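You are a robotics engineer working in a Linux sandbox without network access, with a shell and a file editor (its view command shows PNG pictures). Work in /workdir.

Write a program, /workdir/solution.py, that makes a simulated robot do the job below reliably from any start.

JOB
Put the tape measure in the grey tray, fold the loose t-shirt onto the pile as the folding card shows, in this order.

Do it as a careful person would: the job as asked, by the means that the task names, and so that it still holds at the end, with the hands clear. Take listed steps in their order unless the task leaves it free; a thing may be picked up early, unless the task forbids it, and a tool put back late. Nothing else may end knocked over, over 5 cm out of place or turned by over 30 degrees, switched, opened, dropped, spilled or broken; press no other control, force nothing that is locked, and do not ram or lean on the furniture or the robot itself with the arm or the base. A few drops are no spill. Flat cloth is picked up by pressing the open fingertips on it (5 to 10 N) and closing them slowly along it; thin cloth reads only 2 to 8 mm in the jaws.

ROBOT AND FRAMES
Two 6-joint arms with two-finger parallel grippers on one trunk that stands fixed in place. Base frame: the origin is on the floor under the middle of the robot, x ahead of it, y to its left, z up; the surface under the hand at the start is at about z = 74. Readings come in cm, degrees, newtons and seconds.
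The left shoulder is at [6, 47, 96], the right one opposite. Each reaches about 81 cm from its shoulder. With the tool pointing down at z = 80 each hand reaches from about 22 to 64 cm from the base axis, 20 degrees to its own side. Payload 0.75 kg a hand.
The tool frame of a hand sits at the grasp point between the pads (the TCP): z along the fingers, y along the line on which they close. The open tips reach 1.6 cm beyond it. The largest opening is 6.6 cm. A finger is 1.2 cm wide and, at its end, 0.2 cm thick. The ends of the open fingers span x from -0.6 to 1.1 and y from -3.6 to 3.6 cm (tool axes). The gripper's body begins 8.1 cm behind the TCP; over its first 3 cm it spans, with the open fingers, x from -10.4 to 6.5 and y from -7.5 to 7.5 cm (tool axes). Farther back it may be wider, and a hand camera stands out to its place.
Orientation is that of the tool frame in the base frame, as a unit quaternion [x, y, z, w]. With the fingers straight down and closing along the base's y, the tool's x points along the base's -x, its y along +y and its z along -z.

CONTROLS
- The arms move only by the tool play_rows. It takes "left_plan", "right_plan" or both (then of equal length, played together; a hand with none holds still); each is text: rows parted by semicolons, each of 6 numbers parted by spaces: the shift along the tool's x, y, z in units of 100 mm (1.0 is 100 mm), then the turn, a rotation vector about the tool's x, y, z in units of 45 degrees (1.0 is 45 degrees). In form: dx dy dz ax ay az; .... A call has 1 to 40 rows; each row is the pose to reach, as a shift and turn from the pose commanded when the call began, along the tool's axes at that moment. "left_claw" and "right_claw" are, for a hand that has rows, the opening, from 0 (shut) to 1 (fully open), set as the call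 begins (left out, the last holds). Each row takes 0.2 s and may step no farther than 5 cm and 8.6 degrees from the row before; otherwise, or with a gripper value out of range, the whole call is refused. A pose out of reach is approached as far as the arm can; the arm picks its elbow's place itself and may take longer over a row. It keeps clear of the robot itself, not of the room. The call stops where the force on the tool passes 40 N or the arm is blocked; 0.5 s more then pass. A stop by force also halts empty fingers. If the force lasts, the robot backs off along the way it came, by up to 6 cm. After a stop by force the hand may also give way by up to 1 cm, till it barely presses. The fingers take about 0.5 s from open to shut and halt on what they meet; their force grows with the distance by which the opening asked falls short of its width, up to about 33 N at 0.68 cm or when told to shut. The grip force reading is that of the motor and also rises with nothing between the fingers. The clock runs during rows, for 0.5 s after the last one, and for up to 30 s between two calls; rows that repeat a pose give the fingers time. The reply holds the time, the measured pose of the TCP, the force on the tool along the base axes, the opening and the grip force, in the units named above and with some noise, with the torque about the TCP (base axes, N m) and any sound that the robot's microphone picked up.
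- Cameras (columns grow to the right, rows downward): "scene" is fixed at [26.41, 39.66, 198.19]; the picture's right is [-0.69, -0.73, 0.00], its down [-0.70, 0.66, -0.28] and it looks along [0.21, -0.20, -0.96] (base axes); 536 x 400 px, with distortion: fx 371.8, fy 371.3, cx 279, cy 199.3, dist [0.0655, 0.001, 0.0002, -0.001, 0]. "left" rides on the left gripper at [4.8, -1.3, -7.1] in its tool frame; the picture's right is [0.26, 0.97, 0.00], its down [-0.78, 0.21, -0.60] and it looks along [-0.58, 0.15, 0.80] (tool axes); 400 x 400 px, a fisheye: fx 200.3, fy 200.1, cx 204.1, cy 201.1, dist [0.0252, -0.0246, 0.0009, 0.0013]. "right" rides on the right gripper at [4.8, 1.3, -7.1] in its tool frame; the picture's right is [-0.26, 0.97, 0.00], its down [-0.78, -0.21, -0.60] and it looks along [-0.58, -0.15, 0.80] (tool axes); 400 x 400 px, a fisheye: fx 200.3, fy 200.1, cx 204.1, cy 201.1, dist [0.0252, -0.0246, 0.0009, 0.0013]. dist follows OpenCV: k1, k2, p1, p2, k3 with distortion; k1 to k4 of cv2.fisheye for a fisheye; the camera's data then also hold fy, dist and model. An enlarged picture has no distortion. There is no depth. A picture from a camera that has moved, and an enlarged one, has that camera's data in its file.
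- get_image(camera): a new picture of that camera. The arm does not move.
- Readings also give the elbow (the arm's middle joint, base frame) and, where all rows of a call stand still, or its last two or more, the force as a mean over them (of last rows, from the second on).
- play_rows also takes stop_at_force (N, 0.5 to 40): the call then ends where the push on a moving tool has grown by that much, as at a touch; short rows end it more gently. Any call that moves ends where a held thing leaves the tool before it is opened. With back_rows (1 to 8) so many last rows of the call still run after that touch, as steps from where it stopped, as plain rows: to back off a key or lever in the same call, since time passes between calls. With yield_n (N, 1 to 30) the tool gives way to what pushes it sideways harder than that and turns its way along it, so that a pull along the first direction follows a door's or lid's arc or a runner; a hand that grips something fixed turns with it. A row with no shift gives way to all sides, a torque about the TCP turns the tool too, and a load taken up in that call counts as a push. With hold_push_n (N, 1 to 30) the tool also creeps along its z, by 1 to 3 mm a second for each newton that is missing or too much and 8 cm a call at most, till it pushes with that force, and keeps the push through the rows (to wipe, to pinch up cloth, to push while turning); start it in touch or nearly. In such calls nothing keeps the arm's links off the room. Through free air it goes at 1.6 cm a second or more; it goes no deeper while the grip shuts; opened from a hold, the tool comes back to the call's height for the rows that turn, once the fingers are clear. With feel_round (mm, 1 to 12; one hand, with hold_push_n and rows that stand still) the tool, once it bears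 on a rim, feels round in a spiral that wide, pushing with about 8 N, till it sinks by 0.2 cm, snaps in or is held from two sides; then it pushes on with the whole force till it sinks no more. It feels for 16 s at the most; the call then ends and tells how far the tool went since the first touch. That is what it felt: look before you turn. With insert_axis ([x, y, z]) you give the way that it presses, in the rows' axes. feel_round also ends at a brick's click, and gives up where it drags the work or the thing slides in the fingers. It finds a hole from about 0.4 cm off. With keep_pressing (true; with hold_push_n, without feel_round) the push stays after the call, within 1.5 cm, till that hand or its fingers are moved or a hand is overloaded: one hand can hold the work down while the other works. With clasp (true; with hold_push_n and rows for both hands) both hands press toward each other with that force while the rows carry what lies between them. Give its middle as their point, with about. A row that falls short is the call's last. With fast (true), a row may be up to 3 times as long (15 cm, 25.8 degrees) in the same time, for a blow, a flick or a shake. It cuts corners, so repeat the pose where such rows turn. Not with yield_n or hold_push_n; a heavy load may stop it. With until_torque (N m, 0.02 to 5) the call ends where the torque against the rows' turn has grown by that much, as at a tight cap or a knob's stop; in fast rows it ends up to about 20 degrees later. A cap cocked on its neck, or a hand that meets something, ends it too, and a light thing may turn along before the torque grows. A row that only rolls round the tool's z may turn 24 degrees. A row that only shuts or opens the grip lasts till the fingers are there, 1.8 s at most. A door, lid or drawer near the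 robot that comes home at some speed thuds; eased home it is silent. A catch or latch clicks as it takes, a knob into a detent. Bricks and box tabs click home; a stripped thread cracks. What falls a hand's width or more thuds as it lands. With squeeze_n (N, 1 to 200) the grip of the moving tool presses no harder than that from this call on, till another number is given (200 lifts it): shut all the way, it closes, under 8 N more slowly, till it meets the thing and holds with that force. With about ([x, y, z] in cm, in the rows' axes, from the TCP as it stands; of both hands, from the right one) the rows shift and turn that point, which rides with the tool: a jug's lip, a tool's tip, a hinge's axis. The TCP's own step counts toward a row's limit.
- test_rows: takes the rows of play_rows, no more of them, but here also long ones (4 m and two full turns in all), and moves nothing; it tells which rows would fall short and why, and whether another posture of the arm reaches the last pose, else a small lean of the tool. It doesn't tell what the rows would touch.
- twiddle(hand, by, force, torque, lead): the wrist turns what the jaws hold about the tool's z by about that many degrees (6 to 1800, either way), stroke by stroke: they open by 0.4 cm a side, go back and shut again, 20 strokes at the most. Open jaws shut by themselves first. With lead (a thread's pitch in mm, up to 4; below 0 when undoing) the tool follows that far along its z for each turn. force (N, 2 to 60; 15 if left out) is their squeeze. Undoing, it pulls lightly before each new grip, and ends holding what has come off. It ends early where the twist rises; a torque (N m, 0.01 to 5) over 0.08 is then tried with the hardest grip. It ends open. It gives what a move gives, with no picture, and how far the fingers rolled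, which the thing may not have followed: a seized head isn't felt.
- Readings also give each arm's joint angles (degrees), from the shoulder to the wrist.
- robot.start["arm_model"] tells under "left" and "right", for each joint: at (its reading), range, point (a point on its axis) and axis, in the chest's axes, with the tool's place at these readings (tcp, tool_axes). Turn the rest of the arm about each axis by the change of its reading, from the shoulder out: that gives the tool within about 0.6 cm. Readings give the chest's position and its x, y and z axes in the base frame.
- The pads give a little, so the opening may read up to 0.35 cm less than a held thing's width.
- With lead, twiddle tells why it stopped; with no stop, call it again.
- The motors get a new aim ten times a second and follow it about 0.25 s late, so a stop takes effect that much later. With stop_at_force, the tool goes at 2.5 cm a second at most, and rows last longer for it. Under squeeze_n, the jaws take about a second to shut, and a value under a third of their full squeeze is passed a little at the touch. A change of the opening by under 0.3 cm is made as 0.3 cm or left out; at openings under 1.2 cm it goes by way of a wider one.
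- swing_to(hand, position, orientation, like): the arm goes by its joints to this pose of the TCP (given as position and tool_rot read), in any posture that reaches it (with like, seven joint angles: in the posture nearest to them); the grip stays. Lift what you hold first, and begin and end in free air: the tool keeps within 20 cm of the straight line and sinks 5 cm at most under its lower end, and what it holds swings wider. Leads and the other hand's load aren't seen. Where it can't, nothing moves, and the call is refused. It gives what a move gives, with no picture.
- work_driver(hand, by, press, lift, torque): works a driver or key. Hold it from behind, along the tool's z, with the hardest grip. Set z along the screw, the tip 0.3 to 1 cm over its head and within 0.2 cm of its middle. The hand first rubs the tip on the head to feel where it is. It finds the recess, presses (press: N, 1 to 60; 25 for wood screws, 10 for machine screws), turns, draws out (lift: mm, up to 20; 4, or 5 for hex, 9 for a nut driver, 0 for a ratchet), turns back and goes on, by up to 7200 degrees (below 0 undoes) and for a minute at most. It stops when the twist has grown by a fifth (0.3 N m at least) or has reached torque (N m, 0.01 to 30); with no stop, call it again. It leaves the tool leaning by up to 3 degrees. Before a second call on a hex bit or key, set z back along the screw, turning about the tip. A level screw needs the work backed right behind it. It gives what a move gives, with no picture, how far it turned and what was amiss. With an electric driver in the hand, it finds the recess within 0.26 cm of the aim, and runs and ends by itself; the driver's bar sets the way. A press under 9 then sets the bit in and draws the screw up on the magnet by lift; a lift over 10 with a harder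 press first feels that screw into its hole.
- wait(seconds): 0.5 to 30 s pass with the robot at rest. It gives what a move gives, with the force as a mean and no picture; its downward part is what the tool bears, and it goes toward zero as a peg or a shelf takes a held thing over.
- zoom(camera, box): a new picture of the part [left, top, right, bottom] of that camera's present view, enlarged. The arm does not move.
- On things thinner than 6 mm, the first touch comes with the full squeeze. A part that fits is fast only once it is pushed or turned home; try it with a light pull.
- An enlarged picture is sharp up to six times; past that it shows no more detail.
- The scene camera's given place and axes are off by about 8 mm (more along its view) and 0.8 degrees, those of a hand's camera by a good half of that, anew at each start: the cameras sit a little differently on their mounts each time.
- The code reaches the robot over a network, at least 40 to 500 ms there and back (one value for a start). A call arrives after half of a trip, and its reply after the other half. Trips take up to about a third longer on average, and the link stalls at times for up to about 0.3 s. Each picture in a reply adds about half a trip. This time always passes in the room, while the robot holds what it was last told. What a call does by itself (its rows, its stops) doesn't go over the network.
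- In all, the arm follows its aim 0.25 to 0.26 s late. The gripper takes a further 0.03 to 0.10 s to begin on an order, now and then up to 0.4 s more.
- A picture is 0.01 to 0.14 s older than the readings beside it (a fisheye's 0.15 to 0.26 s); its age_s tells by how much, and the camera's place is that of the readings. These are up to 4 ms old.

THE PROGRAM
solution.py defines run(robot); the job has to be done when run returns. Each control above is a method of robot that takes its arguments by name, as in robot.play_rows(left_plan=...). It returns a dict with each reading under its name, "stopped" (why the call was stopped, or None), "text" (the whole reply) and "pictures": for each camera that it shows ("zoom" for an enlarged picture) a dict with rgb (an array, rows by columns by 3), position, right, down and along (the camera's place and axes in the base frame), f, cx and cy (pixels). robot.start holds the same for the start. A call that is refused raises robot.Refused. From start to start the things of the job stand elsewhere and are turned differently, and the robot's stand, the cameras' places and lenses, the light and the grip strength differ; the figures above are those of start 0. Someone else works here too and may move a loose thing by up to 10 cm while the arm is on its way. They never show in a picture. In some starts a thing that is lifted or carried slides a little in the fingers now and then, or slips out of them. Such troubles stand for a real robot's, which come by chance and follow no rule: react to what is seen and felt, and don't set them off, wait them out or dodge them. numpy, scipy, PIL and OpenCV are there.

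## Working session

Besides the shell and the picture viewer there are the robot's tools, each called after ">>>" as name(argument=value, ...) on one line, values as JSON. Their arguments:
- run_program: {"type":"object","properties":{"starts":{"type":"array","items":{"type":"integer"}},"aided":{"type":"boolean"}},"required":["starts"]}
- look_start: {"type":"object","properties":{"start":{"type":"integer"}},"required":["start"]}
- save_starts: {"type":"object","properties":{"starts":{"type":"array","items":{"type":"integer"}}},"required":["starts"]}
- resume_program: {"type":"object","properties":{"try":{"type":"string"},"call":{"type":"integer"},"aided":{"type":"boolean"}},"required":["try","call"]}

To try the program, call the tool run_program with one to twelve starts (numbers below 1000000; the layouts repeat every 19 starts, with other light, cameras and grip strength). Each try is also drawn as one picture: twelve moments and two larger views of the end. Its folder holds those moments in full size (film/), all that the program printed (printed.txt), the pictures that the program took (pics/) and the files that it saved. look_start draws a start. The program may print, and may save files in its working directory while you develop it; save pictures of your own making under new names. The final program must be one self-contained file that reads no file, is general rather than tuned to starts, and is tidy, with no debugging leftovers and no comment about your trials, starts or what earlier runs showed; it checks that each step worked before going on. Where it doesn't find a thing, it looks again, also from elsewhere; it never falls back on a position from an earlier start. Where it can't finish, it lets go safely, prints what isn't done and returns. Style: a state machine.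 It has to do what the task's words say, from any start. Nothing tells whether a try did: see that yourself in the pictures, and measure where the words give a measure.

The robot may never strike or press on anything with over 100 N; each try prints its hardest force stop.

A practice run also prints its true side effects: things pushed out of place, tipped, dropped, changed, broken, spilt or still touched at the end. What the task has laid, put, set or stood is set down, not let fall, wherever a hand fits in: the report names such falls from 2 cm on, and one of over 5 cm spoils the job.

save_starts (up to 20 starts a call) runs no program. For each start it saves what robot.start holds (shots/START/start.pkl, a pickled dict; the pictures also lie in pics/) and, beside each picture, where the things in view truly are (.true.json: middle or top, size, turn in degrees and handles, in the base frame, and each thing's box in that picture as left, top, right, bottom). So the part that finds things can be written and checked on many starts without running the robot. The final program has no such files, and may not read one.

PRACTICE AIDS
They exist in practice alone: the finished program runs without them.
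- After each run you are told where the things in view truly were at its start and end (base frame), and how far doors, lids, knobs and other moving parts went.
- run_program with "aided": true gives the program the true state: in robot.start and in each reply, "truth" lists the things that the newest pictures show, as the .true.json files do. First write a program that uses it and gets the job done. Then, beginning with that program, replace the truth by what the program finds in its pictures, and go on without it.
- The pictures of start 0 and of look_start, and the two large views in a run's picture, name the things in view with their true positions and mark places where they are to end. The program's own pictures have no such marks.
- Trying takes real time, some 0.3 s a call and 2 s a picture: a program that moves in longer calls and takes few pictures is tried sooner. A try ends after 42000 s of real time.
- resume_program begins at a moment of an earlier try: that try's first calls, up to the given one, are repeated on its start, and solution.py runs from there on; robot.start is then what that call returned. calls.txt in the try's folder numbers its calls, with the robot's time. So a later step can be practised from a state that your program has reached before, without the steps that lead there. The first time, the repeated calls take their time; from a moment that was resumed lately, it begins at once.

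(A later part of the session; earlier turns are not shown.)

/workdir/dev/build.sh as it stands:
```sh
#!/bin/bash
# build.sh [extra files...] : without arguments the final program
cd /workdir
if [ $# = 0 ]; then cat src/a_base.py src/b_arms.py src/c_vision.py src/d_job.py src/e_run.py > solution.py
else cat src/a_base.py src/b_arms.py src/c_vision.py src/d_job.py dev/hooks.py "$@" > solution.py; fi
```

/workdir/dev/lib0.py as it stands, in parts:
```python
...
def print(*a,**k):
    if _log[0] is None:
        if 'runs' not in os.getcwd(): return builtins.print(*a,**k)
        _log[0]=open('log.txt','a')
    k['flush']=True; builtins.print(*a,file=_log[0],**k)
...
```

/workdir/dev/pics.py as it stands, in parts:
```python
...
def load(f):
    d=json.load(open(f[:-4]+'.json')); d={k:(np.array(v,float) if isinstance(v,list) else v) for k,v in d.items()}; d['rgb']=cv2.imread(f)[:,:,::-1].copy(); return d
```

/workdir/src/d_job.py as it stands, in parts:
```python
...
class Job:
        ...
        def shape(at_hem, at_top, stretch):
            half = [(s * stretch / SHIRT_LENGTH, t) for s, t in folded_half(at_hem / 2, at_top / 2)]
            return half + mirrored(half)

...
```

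```bash
cd /workdir; for s in 31 32 33 34 35 36 37 38 39 40 41 42; do echo "#### $s"; grep -E '^  !|Error|GiveUp|^end' runs/016_start$s/log.txt | cut -c1-260; sed -n '/^== stack/,/^== return/p' runs/016_start$s/log.txt | grep -E 'scooped|raised|hanging|laid|seen' | cut -c1-170; done
```

```text
#### 31
  ! #128 play_rows stopped in row 4 (right hand): the force on the tool passed its limit at 40 N (the readings are from after the stop); the commanded pose is now the measured one stopped in row 4 (right hand): the force on the tool passed its limit at 40 N (t
  ! #180 play_rows None left hand out of reach, approached as far as the arm can: row 12 (row 12: joint 6 at its end (1 is at the shoulder); short by 0.5 cm and 2.0 degrees)
  ! #181 play_rows None left hand out of reach, approached as far as the arm can: row 1 (row 1: joint 6 at its end (1 is at the shoulder); short by 1.1 cm and 2.0 degrees)
  ! #182 play_rows None left hand out of reach, approached as far as the arm can: row 3 (row 3: joint 6 at its end (1 is at the shoulder); short by 1.0 cm and 1.0 degrees)
  ! #183 play_rows None left hand out of reach, approached as far as the arm can: row 2 (row 2: joint 6 at its end (1 is at the shoulder); short by 0.7 cm and 1.0 degrees)
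  ! #185 play_rows None left hand out of reach, approached as far as the arm can: row 1 (row 1: joint 6 at its end (1 is at the shoulder); short by 1.7 cm and 5.0 degrees)
  ! #188 play_rows None left hand out of reach, approached as far as the arm can: row 12 (row 12: joint 6 at its end (1 is at the shoulder); short by 0.6 cm and 2.0 degrees)
  ! #189 play_rows None left hand out of reach, approached as far as the arm can: row 2 (row 2: joint 6 at its end (1 is at the shoulder); short by 2.4 cm and 2.0 degrees)
  ! #190 play_rows None left hand out of reach, approached as far as the arm can: row 3 (row 3: joint 6 at its end (1 is at the shoulder); short by 1.0 cm and 1.0 degrees)
  ! #191 play_rows None left hand out of reach, approached as far as the arm can: row 2 (row 2: joint 6 at its end (1 is at the shoulder); short by 0.8 cm and 1.0 degrees)
  ! #193 play_rows None left hand out of reach, approached as far as the arm can: row 1 (row 1: joint 6 at its end (1 is at the shoulder); short by 1.5 cm and 5.0 degrees)
  ! #196 play_rows None left hand out of reach, approached as far as the arm can: row 12 (row 12: joint 6 at its end (1 is at the shoulder); short by 0.5 cm and 2.0 degrees)
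  ! #197 play_rows None left hand out of reach, approached as far as the arm can: row 1 (row 1: joint 6 at its end (1 is at the shoulder); short by 1.0 cm and 1.0 degrees)
  ! #198 play_rows None left hand out of reach, approached as far as the arm can: row 3 (row 3: joint 6 at its end (1 is at the shoulder); short by 1.0 cm and 1.0 degrees)
  ! #199 play_rows None left hand out of reach, approached as far as the arm can: row 2 (row 2: joint 6 at its end (1 is at the shoulder); short by 0.8 cm and 1.0 degrees)
  ! #201 play_rows None left hand out of reach, approached as far as the arm can: row 1 (row 1: joint 6 at its end (1 is at the shoulder); short by 1.9 cm and 5.0 degrees)
    if self.tries[state.__name__] > (4 if state.__name__ in ('take_tape', 'return_pile') else 3): raise GiveUp('dev limit')
<run_path>.GiveUp: dev limit
end 285.5 3655
  seen [33.  -1.5 74. ] 181.6 [20.5 18.2] 0.8 | centre=[33.6,-2.2,75.5] corners=[[42.6,-10.0,76.4],[43.1,4.9,76.1],[23.8,6.3,75.2],[21.9,-10.2,74.5]] top_z=78.9 lies_open
  #130 scooped {l:-9.8 r:9.4} | l [26.5  6.7 76.5] F[ 0 -1  0] w0.24 | r [ 27.1 -10.5  76.3] F[ 3  2 -2] w0.0
  #134 raised | l [27.   7.9 79.3] F[ 4 -5 -5] w0.24 | r [ 27.5 -11.5  79.3] F[ 4  4 -6] w0.0
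  seen [33.8 -0.4 74. ] 180.4 [18.8 20.1] 1.3 | centre=[33.6,-1.8,75.5] corners=[[42.5,-9.9,75.8],[43.5,5.0,75.5],[25.3,8.4,76.8],[21.9,-10.2,74.5]] top_z=78.6 lies_open=
  #149 scooped {l:-10.7 r:10.5} | l [27.9  7.3 77. ] F[-1  2  3] w0.29 | r [27.9 -7.5 76.5] F[-1 -1  2] w0.7
  #153 raised | l [28.4  8.1 79.2] F[ 4 -6 -6] w0.29 | r [28.3 -8.4 79.3] F[ 3  6 -6] w0.7
  #157 hanging | l [37.2  8.4 96.6] F[ 0 -3 -6] w0.27 | r [37.3 -8.3 96.4] F[ 0  2 -5] w0.68
  #164 laid | l [52.9 27.7 80.4] F[ 2 -2  1] w0.27 | r [48.6 11.6 80.4] F[-6 -5  4] w0.65
#### 32
end 229.2 3351
  seen [33.7 -1.3 74. ] 186.2 [21.3 19. ] 1.6 | centre=[34.5,-2.3,75.6] corners=[[22.2,-9.2,75.0],[43.6,-9.5,76.4],[43.9,6.3,75.1],[24.8,5.4,75.4]] top_z=79.3 lies_open=0
  #117 scooped {l:-8.7 r:9.6} | l [26.   2.2 76.6] F[0 3 3] w0.47 | r [27.4 -8.1 77.2] F[-2 -2  2] w0.41
  #121 raised | l [26.1  3.  79.1] F[ 4 -6 -6] w0.47 | r [27.9 -8.7 79.3] F[ 4  6 -5] w0.41
  #125 hanging | l [35.4  4.3 99.1] F[ 0 -6 -4] w0.41 | r [36.5 -7.9 99. ] F[ 1  5 -4] w0.4
  #132 laid | l [53.8 25.3 80.3] F[-5  0  3] w0.33 | r [51.2 13.2 79.7] F[ 4  5 -4] w0.41
#### 33
  ! #85 play_rows stopped in row 4 (left hand): the force on the tool passed its limit at 40 N (the readings are from after the stop); the commanded pose is now the measured one stopped in row 4 (left hand): the force on the tool passed its limit at 40 N (the 
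end 211.6 2668
  seen [32.6 -1.2 74. ] 185.0 [19.5 19.7] 1.1 | centre=[34.8,-1.8,75.7] corners=[[22.7,-9.0,74.2],[43.0,-9.2,75.5],[41.7,6.9,75.2],[23.5,4.8,74.4]] top_z=80.4 lies_open=0
  #117 scooped {l:-9.8 r:10.3} | l [25.8  3.4 76.6] F[-3  3  4] w0.38 | r [27.2 -8.1 76.9] F[-3 -2  4] w0.24
  #121 raised | l [25.9  4.7 79.2] F[ 4 -4 -7] w0.38 | r [27.9 -9.5 79.4] F[ 3  4 -5] w0.24
  #125 hanging | l [35.4  6.1 97.2] F[ 0 -2 -5] w0.38 | r [36.6 -8.7 97.1] F[ 1  3 -5] w0.22
  #132 laid | l [52.5 26.5 80.4] F[-5  0  3] w0.38 | r [48.5 12.8 81. ] F[1 1 2] w0.22
#### 34
    raise GiveUp(f"the {hand} hand cannot reach {np.round(tip)}")
<run_path>.GiveUp: the left hand cannot reach [-78.   8.  90.]
end 134.5 1892
#### 35
  ! #32 play_rows stopped in row 4 (right hand): the force on the tool changed by as much as was asked; the commanded pose now lies on the row's line, as far along as the tool got stopped in row 4 (right hand): the force on the tool changed by as much as was a
end 232.2 3207
  seen [32.6 -1.7 74. ] 179.0 [19.9 18.1] 0.6 | centre=[33.4,-2.6,75.5] corners=[[22.7,-11.1,76.5],[42.5,-10.9,75.7],[43.1,5.7,75.9],[23.7,6.5,76.1]] top_z=78.3 lies_open
  #117 scooped {l:-9.9 r:9.4} | l [26.3  5.2 77. ] F[-2  3  3] w0.35 | r [26.1 -7.4 76.4] F[-1 -2  2] w0.78
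  #121 raised | l [26.6  6.3 79.3] F[ 3 -6 -6] w0.35 | r [26.2 -8.4 79.6] F[ 4  7 -6] w0.81
  #125 hanging | l [35.7  6.6 97.6] F[ 1 -5 -5] w0.35 | r [35.3 -9.2 97.5] F[ 0  4 -6] w0.76
  #132 laid | l [52.6 26.4 80.5] F[-6 -2  3] w0.35 | r [49.2 11.5 80.8] F[-1  2  3] w0.73
#### 36
end 209.0 2925
  seen [32.2 -1.5 74. ] 184.9 [22.6 19.7] 0.9 | centre=[33.2,-1.5,75.4] corners=[[23.3,-11.1,74.3],[43.2,-8.8,76.9],[42.5,7.3,75.8],[22.7,6.5,74.9]] top_z=79.1 lies_open=
  #119 scooped {l:-9.6 r:10.2} | l [23.9  2.5 75.9] F[-1  4  4] w0.39 | r [25.  -8.  76.8] F[-2 -2  3] w0.51
  #123 raised | l [23.8  4.1 79.5] F[ 3 -7 -5] w0.39 | r [25.4 -9.6 79.4] F[ 4  6 -6] w0.51
  #127 hanging | l [ 33.    5.  100.2] F[ 0 -7 -5] w0.3 | r [ 34.   -8.9 100.4] F[ 0  6 -5] w0.45
  #134 laid | l [51.8 26.6 80.5] F[ 2 -2  1] w0.24 | r [47.9 12.6 80.8] F[0 4 1] w0.42
#### 37
end 245.3 3463
  seen [33.5 -1.6 74. ] 176.1 [19.8 21.5] 0.7 | centre=[34.2,-3.7,75.8] corners=[[41.1,-13.9,78.1],[43.4,8.3,74.6],[24.5,9.4,74.9],[23.7,-10.8,74.2]] top_z=79.4 lies_open
  #117 scooped {l:-10.9 r:10.7} | l [27.8  5.9 77.1] F[-2  4  4] w0.0 | r [26.4 -8.8 77.1] F[0 0 0] w0.27
  #121 raised | l [28.4  6.8 79.1] F[ 6 -5 -6] w0.0 | r [27.  -9.5 80. ] F[ 5  6 -5] w0.27
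  seen [33.6 -1.5 74. ] 175.7 [19.8 21.4] 0.8 | centre=[34.2,-3.7,75.7] corners=[[41.3,-13.9,78.0],[43.4,8.3,74.6],[24.5,9.3,75.1],[23.7,-10.8,75.6]] top_z=79.1 lies_open
  #136 scooped {l:-10.8 r:10.2} | l [27.8  6.4 77.4] F[0 2 2] w0.0 | r [26.6 -7.5 77.1] F[-2 -3  2] w0.51
  #140 raised | l [28.4  7.2 79.3] F[ 4 -6 -6] w0.0 | r [27.  -8.3 79.4] F[ 1  3 -6] w0.51
  seen [33.7 -1.9 74. ] 178.2 [19.5 21.5] 0.7 | centre=[34.2,-3.8,75.7] corners=[[41.5,-14.2,77.5],[43.3,8.3,74.6],[24.2,8.8,74.8],[24.2,-11.1,75.0]] top_z=79.4 lies_open
  #155 scooped {l:-10.7 r:9.1} | l [27.2  6.1 77. ] F[-2  2  1] w0.2 | r [27.2 -6.2 76.6] F[-3 -3  4] w0.84
  #159 raised | l [27.8  6.7 79.5] F[ 4 -6 -6] w0.2 | r [27.7 -7.1 79.3] F[ 4  6 -6] w0.83
  #163 hanging | l [37.1  7.  97.4] F[-1 -2 -6] w0.2 | r [36.5 -7.7 97.1] F[-1  1 -6] w0.76
  #170 laid | l [53.4 29.1 80.5] F[-2  0  2] w0.2 | r [49.9 15.5 80.3] F[ 2  2 -1] w0.71
#### 38
  ! #116 play_rows stopped in row 3 (left hand): the force on the tool passed its limit at 50 N (the readings are from after the stop); the commanded pose is now the measured one stopped in row 3 (left hand): the force on the tool passed its limit at 50 N (the
end 262.4 3535
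  seen [33.1 -2.4 74. ] 183.2 [20.3 19.4] 0.6 | centre=[33.4,-1.2,75.5] corners=[[22.7,-10.1,75.0],[43.3,-8.6,77.0],[42.3,7.2,74.6],[22.0,5.7,74.2]] top_z=80.0 lies_open=
  #118 scooped {l:-10.1 r:10.0} | l [27.   7.6 76.5] F[-1  0  0] w0.0 | r [ 28.1 -13.   76.1] F[3 0 0] w0.0
  #122 raised | l [27.4  8.6 79.5] F[ 4 -4 -6] w0.0 | r [ 28.3 -14.   79.5] F[ 4  2 -6] w0.0
  seen [33.1 -2.4 74. ] 182.8 [20.5 19.4] 0.6 | centre=[33.4,-1.2,75.5] corners=[[22.7,-10.1,75.0],[43.4,-8.6,77.0],[42.3,7.2,74.6],[22.0,5.6,74.2]] top_z=80.0 lies_open=
  #137 scooped {l:-10.3 r:9.8} | l [26.2  4.9 77.1] F[-3  3  1] w0.51 | r [26.6 -8.8 76.3] F[-3 -2  3] w0.35
  #141 raised | l [26.7  5.7 79.4] F[ 3 -4 -6] w0.51 | r [27.2 -9.6 79.2] F[ 3  4 -6] w0.35
  #145 hanging | l [35.6  6.5 98.1] F[ 2 -2 -4] w0.46 | r [36.2 -9.4 98. ] F[ 1  2 -5] w0.35
  #152 laid | l [53.7 27.2 80.3] F[2 1 1] w0.46 | r [49.7 12.1 80.6] F[-4 -2  4] w0.3
#### 39
  ! #32 play_rows stopped in row 3 (right hand): the force on the tool changed by as much as was asked; the commanded pose now lies on the row's line, as far along as the tool got stopped in row 3 (right hand): the force on the tool changed by as much as was a
end 239.9 3525
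  seen [33.4 -2.2 74. ] 179.9 [20.5 18.1] 1.0 | centre=[33.9,-2.0,75.5] corners=[[21.1,-7.9,74.2],[43.8,-9.7,75.6],[43.4,6.8,75.2],[23.8,5.8,75.3]] top_z=79.3 lies_open=0
  #117 scooped {l:-9.7 r:10.6} | l [26.5  2.9 77. ] F[-2  3  3] w0.74 | r [26.6 -7.6 76.8] F[-1 -1  3] w0.81
  #121 raised | l [26.8  4.1 79.2] F[ 4 -6 -5] w0.74 | r [27.1 -9.  79.3] F[ 2  4 -6] w0.81
  #125 hanging | l [35.8  4.5 98.2] F[ 0 -4 -5] w0.7 | r [35.8 -9.1 98.1] F[ 0  4 -4] w0.81
  #132 laid | l [54.2 24.7 80.4] F[-9 -1  3] w0.7 | r [50.9 11.9 80.5] F[-3 -2  4] w0.78
#### 40
  ! #44 play_rows stopped in row 1 (right hand): the force on the tool passed its limit at 40 N (the readings are from after the stop); the commanded pose is now the measured one stopped in row 1 (right hand): the force on the tool passed its limit at 40 N (th
    raise GiveUp(f"the {hand} hand cannot reach {np.round(tip)}")
<run_path>.GiveUp: the right hand cannot reach [26. 14. 74.]
end 92.9 788
#### 41
IndexError: index -1 is out of bounds for axis 0 with size 0
end 193.8 2311
  seen [33.3 -2.6 74. ] 180.7 [20.4 18. ] 0.9 | centre=[33.8,-2.8,75.5] corners=[[22.2,-9.7,74.3],[43.4,-10.0,76.2],[43.2,5.6,75.1],[23.9,4.8,76.0]] top_z=78.3 lies_open=
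#### 42
  ! #105 play_rows stopped in row 4 (left hand): the force on the tool passed its limit at 40 N (the readings are from after the stop); the commanded pose is now the measured one stopped in row 4 (left hand): the force on the tool passed its limit at 40 N (the
  ! #155 play_rows None left hand out of reach, approached as far as the arm can: row 13 (row 13: joint 6 at its end (1 is at the shoulder); short by 0.3 cm and 4.0 degrees)
  ! #156 play_rows None left hand out of reach, approached as far as the arm can: row 1 (row 1: joint 6 at its end (1 is at the shoulder); short by 1.2 cm and 1.0 degrees)
  ! #157 play_rows None left hand out of reach, approached as far as the arm can: row 3 (row 3: joint 6 at its end (1 is at the shoulder); short by 1.0 cm and 1.0 degrees)
  ! #158 play_rows None left hand out of reach, approached as far as the arm can: row 2 (row 2: joint 6 at its end (1 is at the shoulder); short by 1.7 cm and 2.0 degrees)
  ! #160 play_rows None left hand out of reach, approached as far as the arm can: row 1 (row 1: joint 6 at its end (1 is at the shoulder); short by 1.0 cm and 1.0 degrees)
  ! #163 play_rows None left hand out of reach, approached as far as the arm can: row 13 (row 13: joint 6 at its end (1 is at the shoulder); short by 0.3 cm and 4.0 degrees)
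  ! #164 play_rows None left hand out of reach, approached as far as the arm can: row 1 (row 1: joint 6 at its end (1 is at the shoulder); short by 1.0 cm and 2.0 degrees)
  ! #165 play_rows None left hand out of reach, approached as far as the arm can: row 3 (row 3: joint 6 at its end (1 is at the shoulder); short by 1.0 cm and 2.0 degrees)
  ! #166 play_rows None left hand out of reach, approached as far as the arm can: row 2 (row 2: joint 6 at its end (1 is at the shoulder); short by 1.7 cm and 2.0 degrees)
  ! #168 play_rows None left hand out of reach, approached as far as the arm can: row 1 (row 1: joint 6 at its end (1 is at the shoulder); short by 1.0 cm and 1.0 degrees)
  ! #171 play_rows None left hand out of reach, approached as far as the arm can: row 13 (row 13: joint 6 at its end (1 is at the shoulder); short by 0.4 cm and 5.0 degrees)
  ! #172 play_rows None left hand out of reach, approached as far as the arm can: row 1 (row 1: joint 6 at its end (1 is at the shoulder); short by 1.2 cm and 2.0 degrees)
  ! #173 play_rows None left hand out of reach, approached as far as the arm can: row 3 (row 3: joint 6 at its end (1 is at the shoulder); short by 0.9 cm and 2.0 degrees)
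  ! #174 play_rows None left hand out of reach, approached as far as the arm can: row 1 (row 1: joint 6 at its end (1 is at the shoulder); short by 0.8 cm and 1.0 degrees)
  ! #176 play_rows None left hand out of reach, approached as far as the arm can: row 1 (row 1: joint 6 at its end (1 is at the shoulder); short by 0.9 cm and 1.0 degrees)
    if self.tries[state.__name__] > (4 if state.__name__ in ('take_tape', 'return_pile') else 3): raise GiveUp('dev limit')
<run_path>.GiveUp: dev limit
end 243.7 2887
  seen [32.7 -3.2 74. ] 178.0 [20.2 22.8] 0.5 | centre=[34.2,-3.4,75.6] corners=[[41.7,-12.9,78.3],[43.9,7.9,74.7],[24.0,8.2,75.5],[24.2,-12.7,76.0]] top_z=79.5 lies_open
  #124 scooped {l:-11.2 r:11.4} | l [26.4  4.5 76.9] F[-1  2  3] w0.41 | r [ 26.1 -10.6  77. ] F[-2 -2  5] w0.39
  #128 raised | l [26.8  5.5 79. ] F[ 4 -4 -5] w0.41 | r [ 26.5 -11.5  79.4] F[ 4  4 -7] w0.39
  #132 hanging | l [36.2  5.4 97.8] F[-1 -3 -4] w0.37 | r [ 35.4 -12.2  97.9] F[ 0  2 -5] w0.39
  #139 laid | l [53.7 28.9 80.4] F[-5  1  4] w0.36 | r [50.4 12.6 80.9] F[1 2 1] w0.37
```

```bash
cd /workdir; ls runs/016_start39 | head -80; cat dev/top.py dev/mont.py
```

```text
calls.txt
film
film.png
h119_stack-scooped-left.pkl
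h119_stack-scooped-left.png
h120_stack-scooped-right.pkl
h120_stack-scooped-right.png
h123_stack-raised-left.pkl
h123_stack-raised-left.png
h124_stack-raised-right.pkl
h124_stack-raised-right.png
h127_stack-hanging-left.pkl
h127_stack-hanging-left.png
h128_stack-hanging-right.pkl
h128_stack-hanging-right.png
h134_stack-laid-left.pkl
h134_stack-laid-left.png
h135_stack-laid-right.pkl
h135_stack-laid-right.png
h48_spread_face_down-raised-right.pkl
h48_spread_face_down-raised-right.png
log.txt
pics
printed.txt
solution.py
v01_calibrate.pkl
v01_calibrate.png
v02_spread_face_down.pkl
v02_spread_face_down.png
v03_spread_face_down-pinched.pkl
v03_spread_face_down-pinched.png
v04_spread_face_down-raised.pkl
v04_spread_face_down-raised.png
v05_spread_face_down-hanging.pkl
v05_spread_face_down-hanging.png
v06_spread_face_down-laid.pkl
v06_spread_face_down-laid.png
v07_fold_near_side.pkl
v07_fold_near_side.png
v08_fold_near_side-pinched.pkl
v08_fold_near_side-pinched.png
v09_fold_near_side-raised.pkl
v09_fold_near_side-raised.png
v10_fold_near_side-folded.pkl
v10_fold_near_side-folded.png
v11_swing_strip.pkl
v11_swing_strip.png
v12_swing_strip-slid.pkl
v12_swing_strip-slid.png
v13_swing_strip.pkl
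v13_swing_strip.png
v14_fold_hem.pkl
v14_fold_hem.png
v15_fold_hem-slid.pkl
v15_fold_hem-slid.png
v16_fold_hem-scooped.pkl
v16_fold_hem-scooped.png
v17_fold_hem-raised.pkl
v17_fold_hem-raised.png
v18_fold_hem-folded.pkl
v18_fold_hem-folded.png
v19_fetch_pile.pkl
v19_fetch_pile.png
v20_fetch_pile.pkl
v20_fetch_pile.png
v21_fetch_pile-slid.pkl
v21_fetch_pile-slid.png
v22_fetch_pile.pkl
v22_fetch_pile.png
v23_fetch_pile.pkl
v23_fetch_pile.png
v24_stack.pkl
v24_stack.png
v25_stack-slid.pkl
v25_stack-slid.png
v26_stack-scooped.pkl
v26_stack-scooped.png
v27_stack-raised.pkl
v27_stack-raised.png
v28_stack-hanging.pkl
"""top.py run pattern[,pattern..] [x0 x1 y0 y1 z ppc] [starts] -> /tmp/m.png: top views, one row per pattern"""
import sys,glob,pickle,re,os
exec(''.join(open(f'/workdir/src/{f}.py').read() for f in('a_base','b_arms','c_vision')))
def top(p,x0,x1,y0,y1,z,k):
    X,Y=np.meshgrid(np.arange(x1,x0,-1/k),np.arange(y1,y0,-1/k),indexing='ij')
    px=project(p,np.dstack([X,Y,np.full(X.shape,z)])); im=cv2.remap(p['rgb'],px.astype(np.float32),None,cv2.INTER_LINEAR)[:,:,::-1].copy()
    for x in range(int(np.ceil(x0/10))*10,int(x1)+1,10):
        for y in range(int(np.ceil(y0/10))*10,int(y1)+1,10): cv2.drawMarker(im,(int((y1-y)*k),int((x1-x)*k)),(0,0,200),0,4)
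    return im
if __name__=='__main__':
    run,pats=sys.argv[1],sys.argv[2].split(','); x0,x1,y0,y1,z,k=map(float,sys.argv[3:9]); cols=int(os.environ.get('C',0))
    dirs=[f'runs/{run}_start{n}' for n in sys.argv[9:]] or sorted(glob.glob(f'runs/{run}_start*'),key=lambda d:int(d.split('start')[1].split('_')[0])); ims=[]
    for pat in pats:
        name,_,idx=pat.partition(':')
        for d in dirs:
            g=sorted(glob.glob(f'{d}/v*_{name}.pkl'))
            try: D=pickle.load(open(g[int(idx or 0)],'rb'))
            except IndexError:
                if not cols: ims.append(np.zeros((len(np.arange(x1,x0,-1/k)),len(np.arange(y1,y0,-1/k)),3),np.uint8))
                continue
            im=top(D['pic'],x0,x1,y0,y1,z,k); t=[t for t in D['truth'] or [] if t['name']=='blue t-shirt']
            cv2.putText(im,f"{d.split('start')[1]} {name[-12:]} {t[0]['top_z'] if t else ''}",(3,12),0,.45,(0,0,0)); ims.append(im)
    cols=cols or len(dirs)
    while len(ims)%cols: ims.append(np.zeros_like(ims[0]))
    cv2.imwrite('/tmp/m.png',np.vstack([np.hstack(ims[i:i+cols]) for i in range(0,len(ims),cols)]))
import sys,cv2,numpy as np,glob,os
def mont(files,out,cols=3,h=400):
    ims=[]
    for f in files:
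        im=cv2.imread(f); s=min(h/im.shape[0],h*1.34/im.shape[1]); im=cv2.resize(im,None,fx=s,fy=s,interpolation=cv2.INTER_AREA if s<1 else cv2.INTER_CUBIC)
        c=np.zeros((h,int(h*1.34)+1,3),np.uint8); c[:im.shape[0],:im.shape[1]]=im[:h,:c.shape[1]]
        p=f.split('/'); cv2.putText(c,(p[1] if len(p)>2 else '')[:14]+' '+p[-1][:-4],(3,14),0,0.5,(0,0,255),1); ims.append(c)
    while len(ims)%cols: ims.append(np.zeros_like(ims[0]))
    cv2.imwrite(out,np.vstack([np.hstack(ims[i:i+cols]) for i in range(0,len(ims),cols)]))
if __name__=='__main__':
    a=sys.argv[1:]; cols=3; h=400
    while a[0].startswith('-'):
        if a[0]=='-c': cols=int(a[1])
        if a[0]=='-h': h=int(a[1])
        a=a[2:]
    mont(a,'/tmp/m.png',cols,h)
```

```bash
cd /workdir; python3 dev/top.py 016 fold_hem,stack 16 68 -18 14 76 6 31 32 33 35 36 38 39 41; cp /tmp/m.png /tmp/m1.png; python3 dev/mont.py -c 4 -h 330 runs/016_start39/v1[5-8]*.png runs/016_start39/v2[4-9]*.png runs/016_start39/v3[0-1]*.png
```

```text
(no output)
```

View /tmp/m1.png

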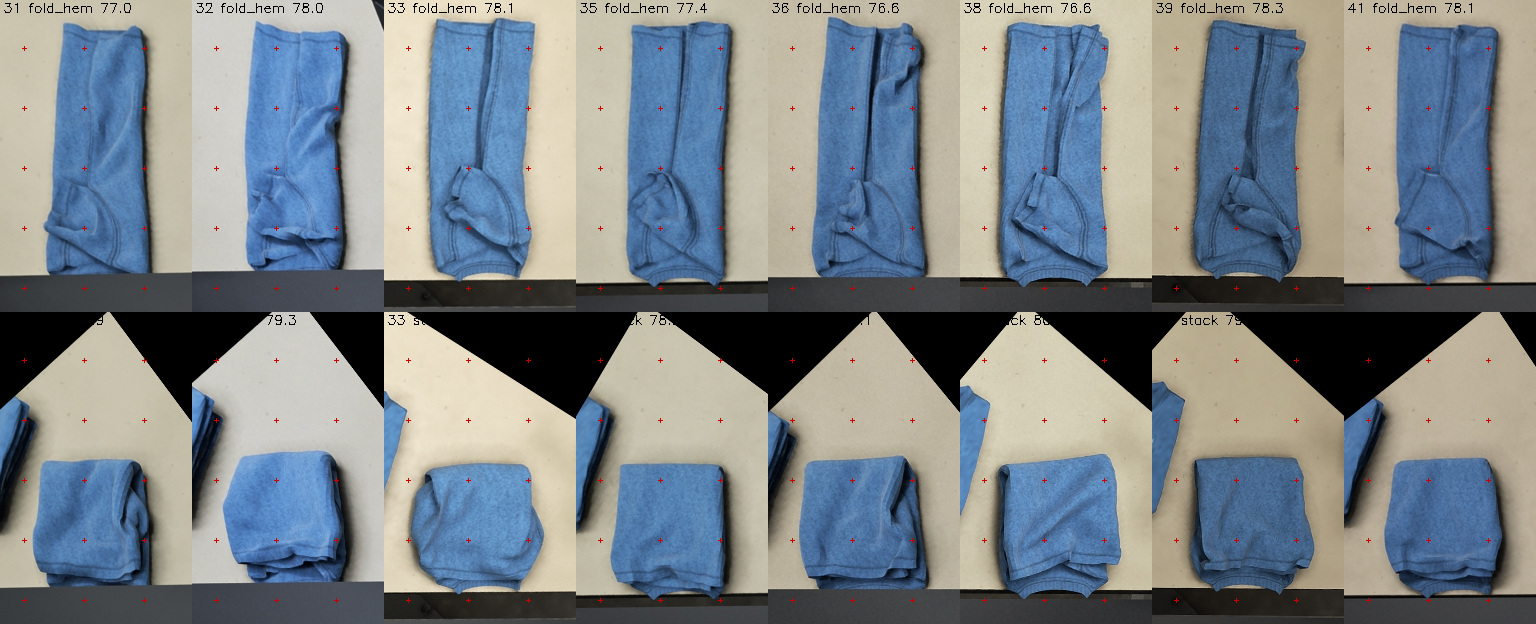

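View /tmp/m.png

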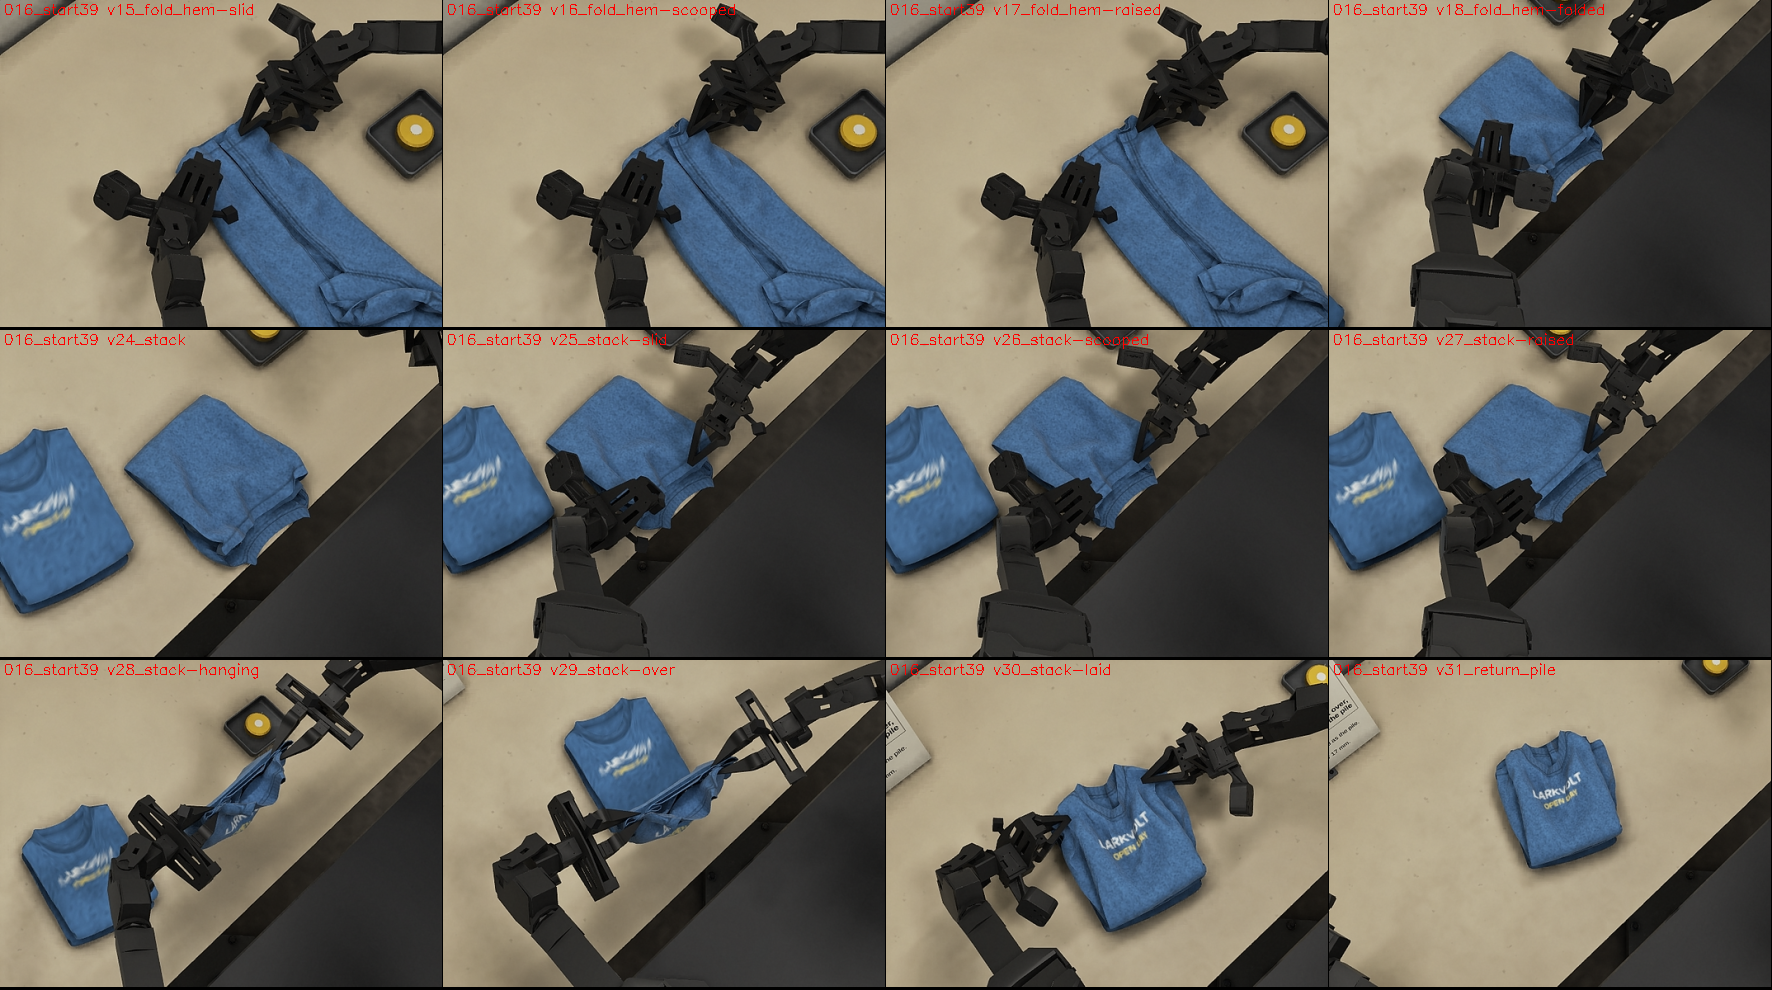

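```bash
cd /workdir; C=8 python3 dev/top.py 016 fold_near_side,fold_near_side-folded,swing_strip 24 68 -22 38 75 3.6 31 32 33 35 36 38 39 41; python3 - <<'E'
import cv2
im=cv2.imread('/tmp/m.png'); print(im.shape)
E
grep -h -A8 '^== fold_near' runs/016_start3[1359]/log.txt | grep -E 'pinched|raised|folded' | cut -c1-170
```

```text
(477, 1728, 3)
  #61 pinched {l:[33.9 21.4] r:[-0.2 13. ]} | l [35.4 16.3 74.5] F[-3  2 10] w0.24 | r [ 47.4 -16.4  76.1] F[2 2 5] w0.0
  #63 raised | l [35.5 16.9 77.9] F[ 5 -4 -4] w0.24 | r [ 46.7 -16.7  78.1] F[ 5  2 -1] w0.0
  #74 pinched {l:[35.  21.8] r:[ 1.2 13.4]} | l [34.4 16.9 74.5] F[0 0 8] w0.29 | r [ 46.  -14.9  74.3] F[-6 -4 10] w0.19
  #76 raised | l [34.1 17.6 77.9] F[ 5 -5 -5] w0.27 | r [ 45.7 -15.6  77.9] F[ 4  4 -2] w0.19
  #78 folded | l [59.7 19.2 76.8] F[-12   2   3] w0.27 | r [ 50.2 -15.   76.9] F[-8 -1  3] w0.19
  #61 pinched {l:[32.6 20.9] r:[-0.3 14.1]} | l [36.3 17.5 74.5] F[-2  2 10] w0.34 | r [ 43.6 -14.9  74.6] F[-6 -4  9] w0.24
  #63 raised | l [36.1 17.9 77.8] F[ 5 -5 -5] w0.29 | r [ 43.5 -15.3  77.8] F[ 4  4 -3] w0.22
  #65 folded | l [56.2 17.8 77.1] F[-10   2   2] w0.29 | r [ 51.5 -14.9  77. ] F[-5  0  4] w0.22
  #61 pinched {l:[33.  21.7] r:[ 0.5 14. ]} | l [35.7 16.4 74.3] F[-2  2  9] w0.27 | r [ 45.2 -15.   74.4] F[-5 -3 10] w0.24
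  #63 raised | l [35.3 16.9 77.9] F[ 4 -4 -5] w0.24 | r [ 45.2 -15.5  77.8] F[ 4  3 -1] w0.22
  #65 folded | l [58.3 17.9 76.9] F[-9  2  2] w0.24 | r [ 50.9 -15.1  76.9] F[-7 -2  3] w0.19
  #61 pinched {l:[32.5 20.2] r:[ 0.1 14.2]} | l [36.6 15.4 74.5] F[ 0  2 10] w0.44 | r [ 44.4 -15.9  74.5] F[-4 -3  9] w0.18
  #63 raised | l [36.3 16.  77.8] F[ 4 -3 -4] w0.44 | r [ 44.5 -16.3  78. ] F[ 4  2 -1] w0.15
  #65 folded | l [55.4 16.9 77. ] F[-9  2  3] w0.41 | r [ 51.1 -15.5  76.8] F[-4 -1  3] w0.15
```

View /tmp/m.png

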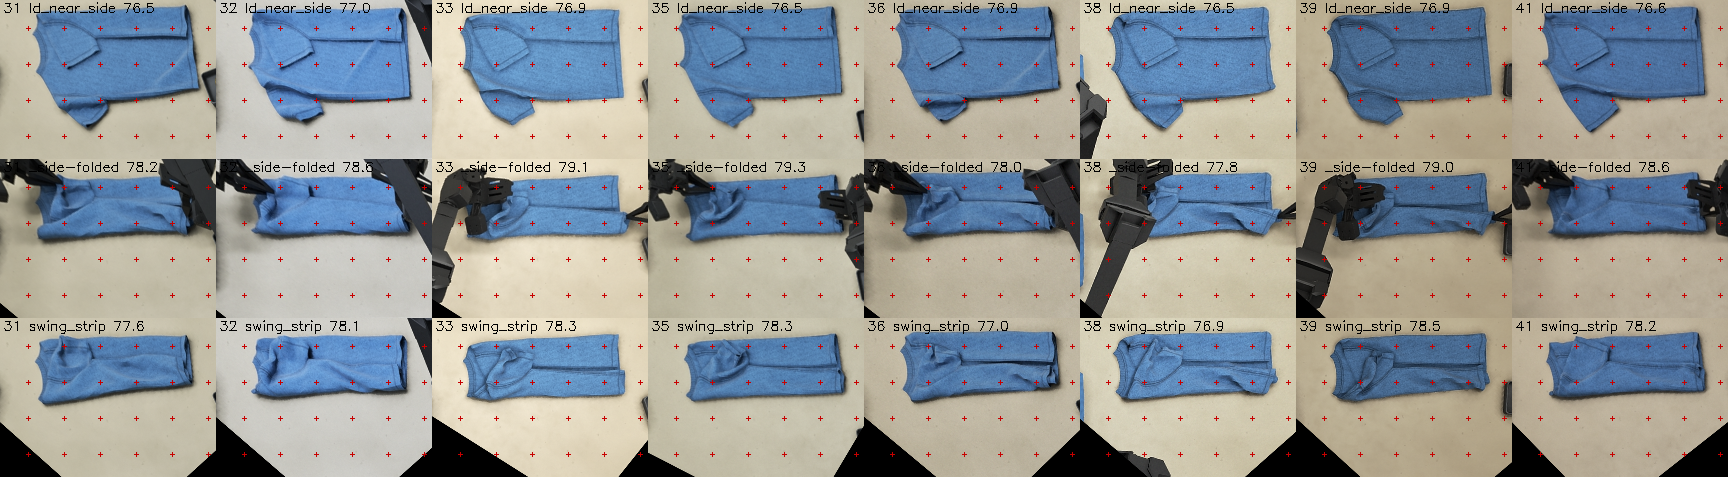

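```bash
cd /workdir; C=6 python3 dev/top.py 016 fold_near_side 28 52 6 32 74.5 10 31 32 33 35 36 38 39 41 34 37 42; cp /tmp/m.png /tmp/m1.png;  python3 dev/mont.py -c 4 -h 330 runs/016_start{33,35,39,41}/v05*.png runs/016_start{33,35,39,41}/v06*.png; python3 - <<'E'
import cv2,numpy as np
a=cv2.imread('/tmp/m1.png'); b=cv2.imread('/tmp/m.png'); w=max(a.shape[1],b.shape[1])
f=lambda i:np.pad(i,((0,0),(0,w-i.shape[1]),(0,0)))
cv2.imwrite('/tmp/m.png',np.vstack([f(a),f(b)]))
E
```

```text
(no output)
```

View /tmp/m.png

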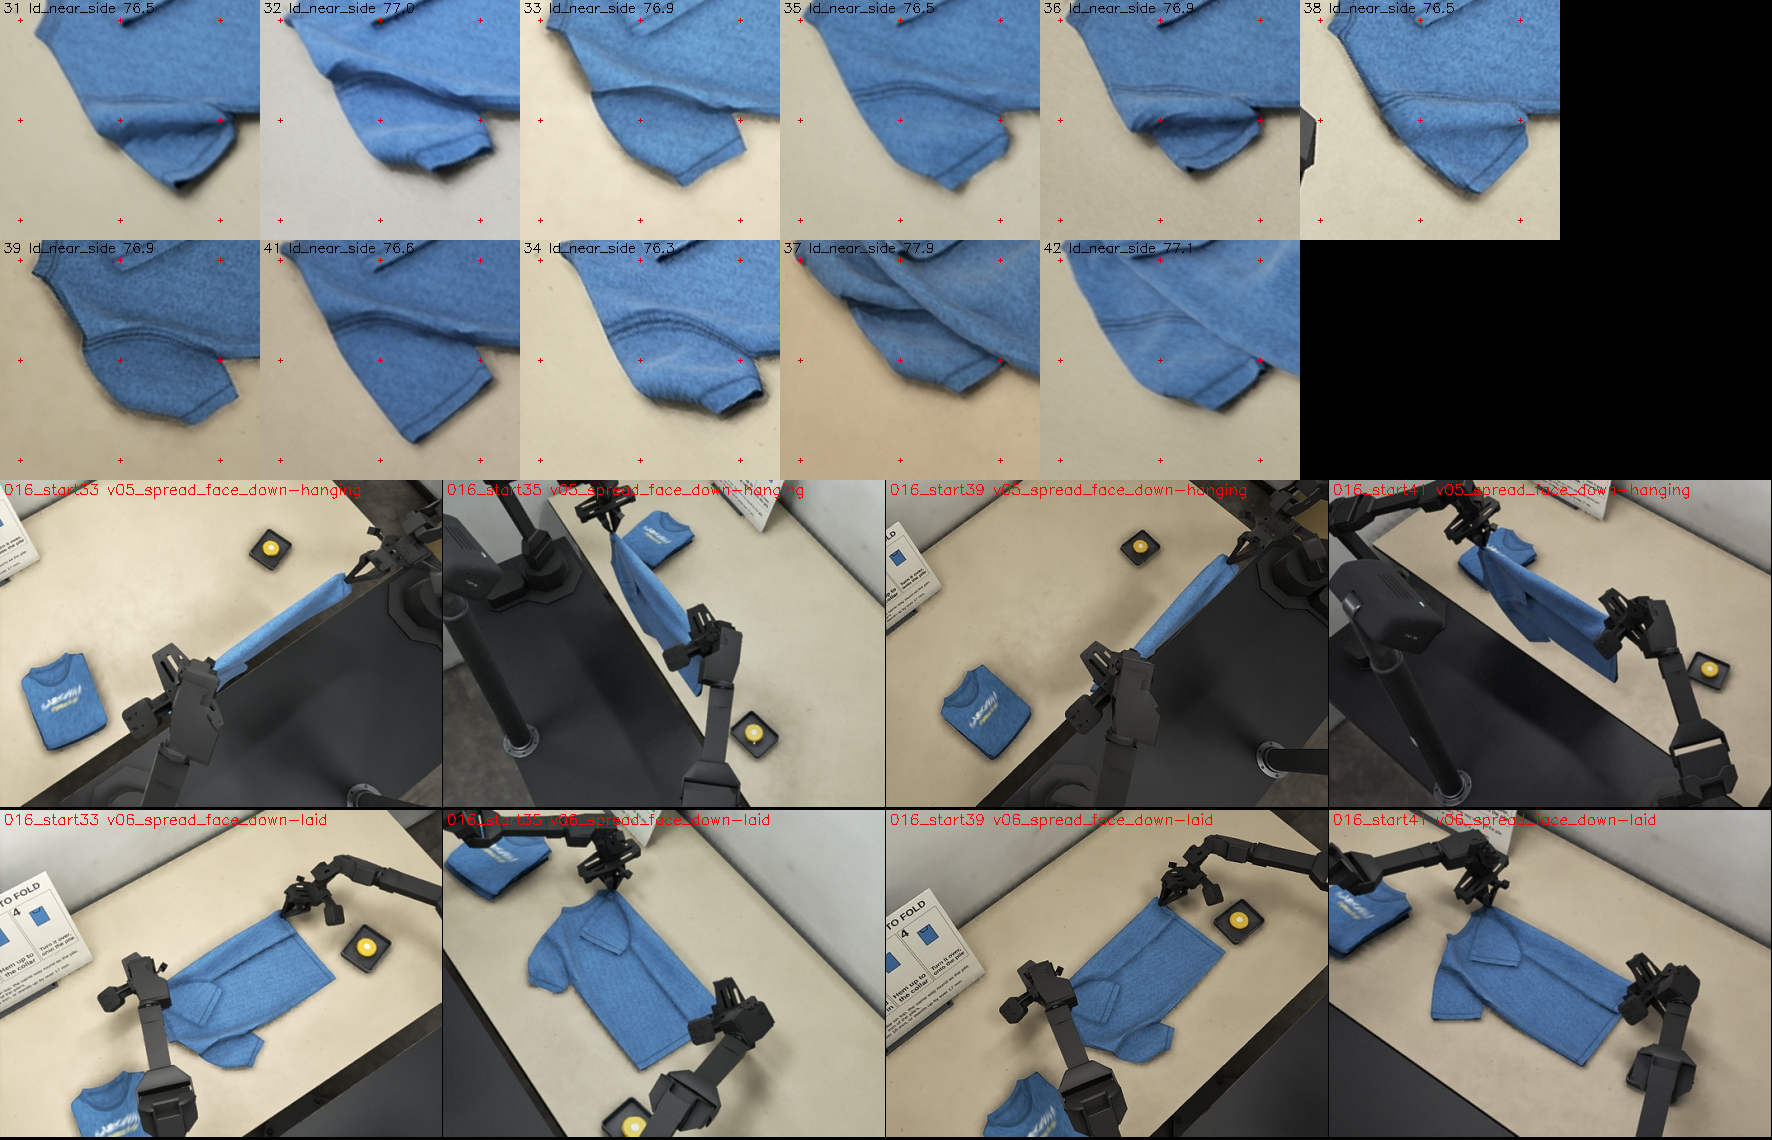

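```bash
cd /workdir; python3 - <<'E'
import pickle,glob
for s in (36,38,39,35):
    f=sorted(glob.glob(f'runs/016_start{s}/v*_return_pile.pkl'))[-1]
    for t in pickle.load(open(f,'rb'))['truth']:
        if 'shirt' in t['name']: print(s,{k:v for k,v in t.items() if k!='box'})
f=sorted(glob.glob(f'runs/016_start39/v*_calibrate.pkl'))[-1]
for t in pickle.load(open(f,'rb'))['truth']: print({k:v for k,v in t.items() if k!='box'})
E
C=5 python3 dev/top.py 016 return_pile 28 60 3 35 80 10 31 32 33 35 36 37 38 39 42; cat dev/smoke.sh; wc -l dev/*.py
```

```text
36 {'name': 'blue t-shirt', 'centre': [39.2, 49.3, 79.7], 'corners': [[32.4, 40.0, 80.4], [50.8, 43.4, 80.4], [46.4, 61.3, 79.9], [28.6, 56.1, 78.5]], 'top_z': 82.4, 'own_corners': [[45.3, 54.5, 79.4], [46.5, 45.2, 79.9], [39.1, 51.2, 78.6], [42.1, 44.7, 79.8]], 'lies_open': 0.26, 'neck': [48.7, 50.1, 79.1]}
36 {'name': 'folded blue t-shirt', 'centre': [41.2, 48.7, 77.1], 'size': [18.9, 22.9, 2.1], 'yaw': -83.0, 'tilt': 0, 'foot_top_z': [76.1, 78.2]}
36 {'name': 'folded blue t-shirt', 'centre': [41.4, 48.9, 75.0], 'size': [18.9, 22.9, 2.1], 'yaw': -83.0, 'tilt': 0, 'foot_top_z': [73.8, 76.2]}
38 {'name': 'blue t-shirt', 'centre': [42.3, 47.2, 79.6], 'corners': [[34.6, 38.4, 79.3], [50.9, 36.6, 78.1], [52.1, 56.2, 78.2], [33.2, 56.4, 78.7]], 'top_z': 82.1, 'own_corners': [[51.0, 50.6, 79.9], [48.9, 38.3, 79.5], [44.6, 52.1, 79.1], [46.0, 41.6, 79.9]], 'lies_open': 0.27, 'neck': [51.4, 46.5, 79.2]}
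38 {'name': 'folded blue t-shirt', 'centre': [44.3, 46.0, 77.1], 'size': [18.9, 22.9, 2.1], 'yaw': -88.0, 'tilt': 0, 'foot_top_z': [76.1, 78.2]}
38 {'name': 'folded blue t-shirt', 'centre': [44.5, 45.9, 75.0], 'size': [18.9, 22.9, 2.1], 'yaw': -88.0, 'tilt': 0, 'foot_top_z': [73.8, 76.2]}
39 {'name': 'blue t-shirt', 'centre': [40.0, 46.6, 79.6], 'corners': [[31.8, 37.9, 80.0], [49.2, 37.1, 78.3], [47.8, 57.5, 78.2], [29.2, 54.2, 79.3]], 'top_z': 82.3, 'own_corners': [[48.2, 51.8, 79.2], [48.5, 41.6, 78.9], [37.9, 45.0, 78.9], [44.8, 42.8, 81.1]], 'lies_open': 0.28, 'neck': [50.5, 47.6, 79.8]}
39 {'name': 'folded blue t-shirt', 'centre': [41.7, 47.1, 77.1], 'size': [18.9, 22.9, 2.1], 'yaw': -81.0, 'tilt': 0, 'foot_top_z': [76.1, 78.2]}
39 {'name': 'folded blue t-shirt', 'centre': [42.3, 47.4, 75.0], 'size': [18.9, 22.9, 2.1], 'yaw': -81.0, 'tilt': 0, 'foot_top_z': [73.8, 76.2]}
35 {'name': 'blue t-shirt', 'centre': [44.3, 48.4, 80.1], 'corners': [[44.0, 38.8, 82.7], [58.0, 46.2, 78.7], [51.2, 62.8, 77.6], [32.9, 52.5, 78.8]], 'top_z': 84.0, 'own_corners': [[53.1, 57.0, 79.8], [54.2, 49.8, 79.2], [40.5, 52.7, 80.3], [49.9, 46.5, 80.2]], 'lies_open': 0.27, 'neck': [51.0, 43.6, 81.4]}
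35 {'name': 'folded blue t-shirt', 'centre': [46.3, 49.7, 77.1], 'size': [18.9, 22.9, 2.1], 'yaw': -72.0, 'tilt': 0, 'foot_top_z': [76.1, 78.2]}
35 {'name': 'folded blue t-shirt', 'centre': [46.4, 49.5, 75.0], 'size': [18.9, 22.9, 2.1], 'yaw': -72.0, 'tilt': 0, 'foot_top_z': [73.8, 76.2]}
{'name': 'tape measure', 'centre': [36.0, -22.0, 74.9], 'size': [5.0, 5.0, 1.8], 'yaw': -80.0, 'tilt': 0, 'foot_top_z': [74.0, 75.8]}
{'name': 'works tray', 'top': [45.8, -24.9, 74.4], 'size': [10.4, 8.4], 'yaw': -93.0}
{'name': 'blue t-shirt', 'centre': [49.1, 9.0, 74.2], 'corners': [[27.8, -9.9, 74.2], [63.2, -14.9, 74.3], [57.9, 35.3, 74.3], [24.3, 23.2, 74.2]], 'top_z': 74.8, 'own_corners': [[24.3, 23.2, 74.2], [27.8, -9.9, 74.2], [63.2, -14.9, 74.3], [57.9, 35.3, 74.3]], 'lies_open': 1.0, 'neck': [69.3, 11.2, 74.2]}
{'name': 'grey tray', 'centre': [45.8, -24.9, 75.0], 'size': [11.0, 9.0, 2.0], 'yaw': -93.0, 'tilt': 0, 'foot_top_z': [74.0, 76.0]}
{'name': 'folded blue t-shirt', 'centre': [39.8, 47.8, 77.1], 'size': [18.9, 22.9, 2.1], 'yaw': -81.0, 'tilt': 0, 'foot_top_z': [76.1, 78.2]}
{'name': 'folded blue t-shirt', 'centre': [39.8, 48.7, 75.0], 'size': [18.9, 22.9, 2.1], 'yaw': -83.0, 'tilt': 0, 'foot_top_z': [73.8, 76.2]}
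#!/bin/bash
# smoke.sh variant : dry run, then leave the variant built
cd /workdir; dev/build.sh $1 dev/smoke.py; python3 dev/fake.py ${2:-31} 2>&1 | tail -${3:-8}; grep -A14 Traceback /tmp/fake/runs_start${2:-31}/log.txt | tail -8; tail -2 /tmp/fake/runs_start${2:-31}/log.txt | cut -c1-200; dev/build.sh $1
   15 dev/cal1.py
   47 dev/cal2.py
   28 dev/cal3.py
   37 dev/cal4.py
   31 dev/cal5.py
   32 dev/cal6.py
   51 dev/fake.py
    7 dev/ghost.py
   56 dev/hooks.py
   13 dev/lg.py
  173 dev/lib0.py
  124 dev/lib1.py
   16 dev/mont.py
    4 dev/pics.py
   36 dev/smoke.py
   25 dev/top.py
   15 dev/tv.py
   15 dev/tvis.py
   11 dev/v_11.py
   38 dev/v_13.py
   27 dev/v_14.py
   17 dev/v_16.py
   24 dev/v_cal.py
   15 dev/v_fake.py
   17 dev/v_ghost.py
  874 total
```

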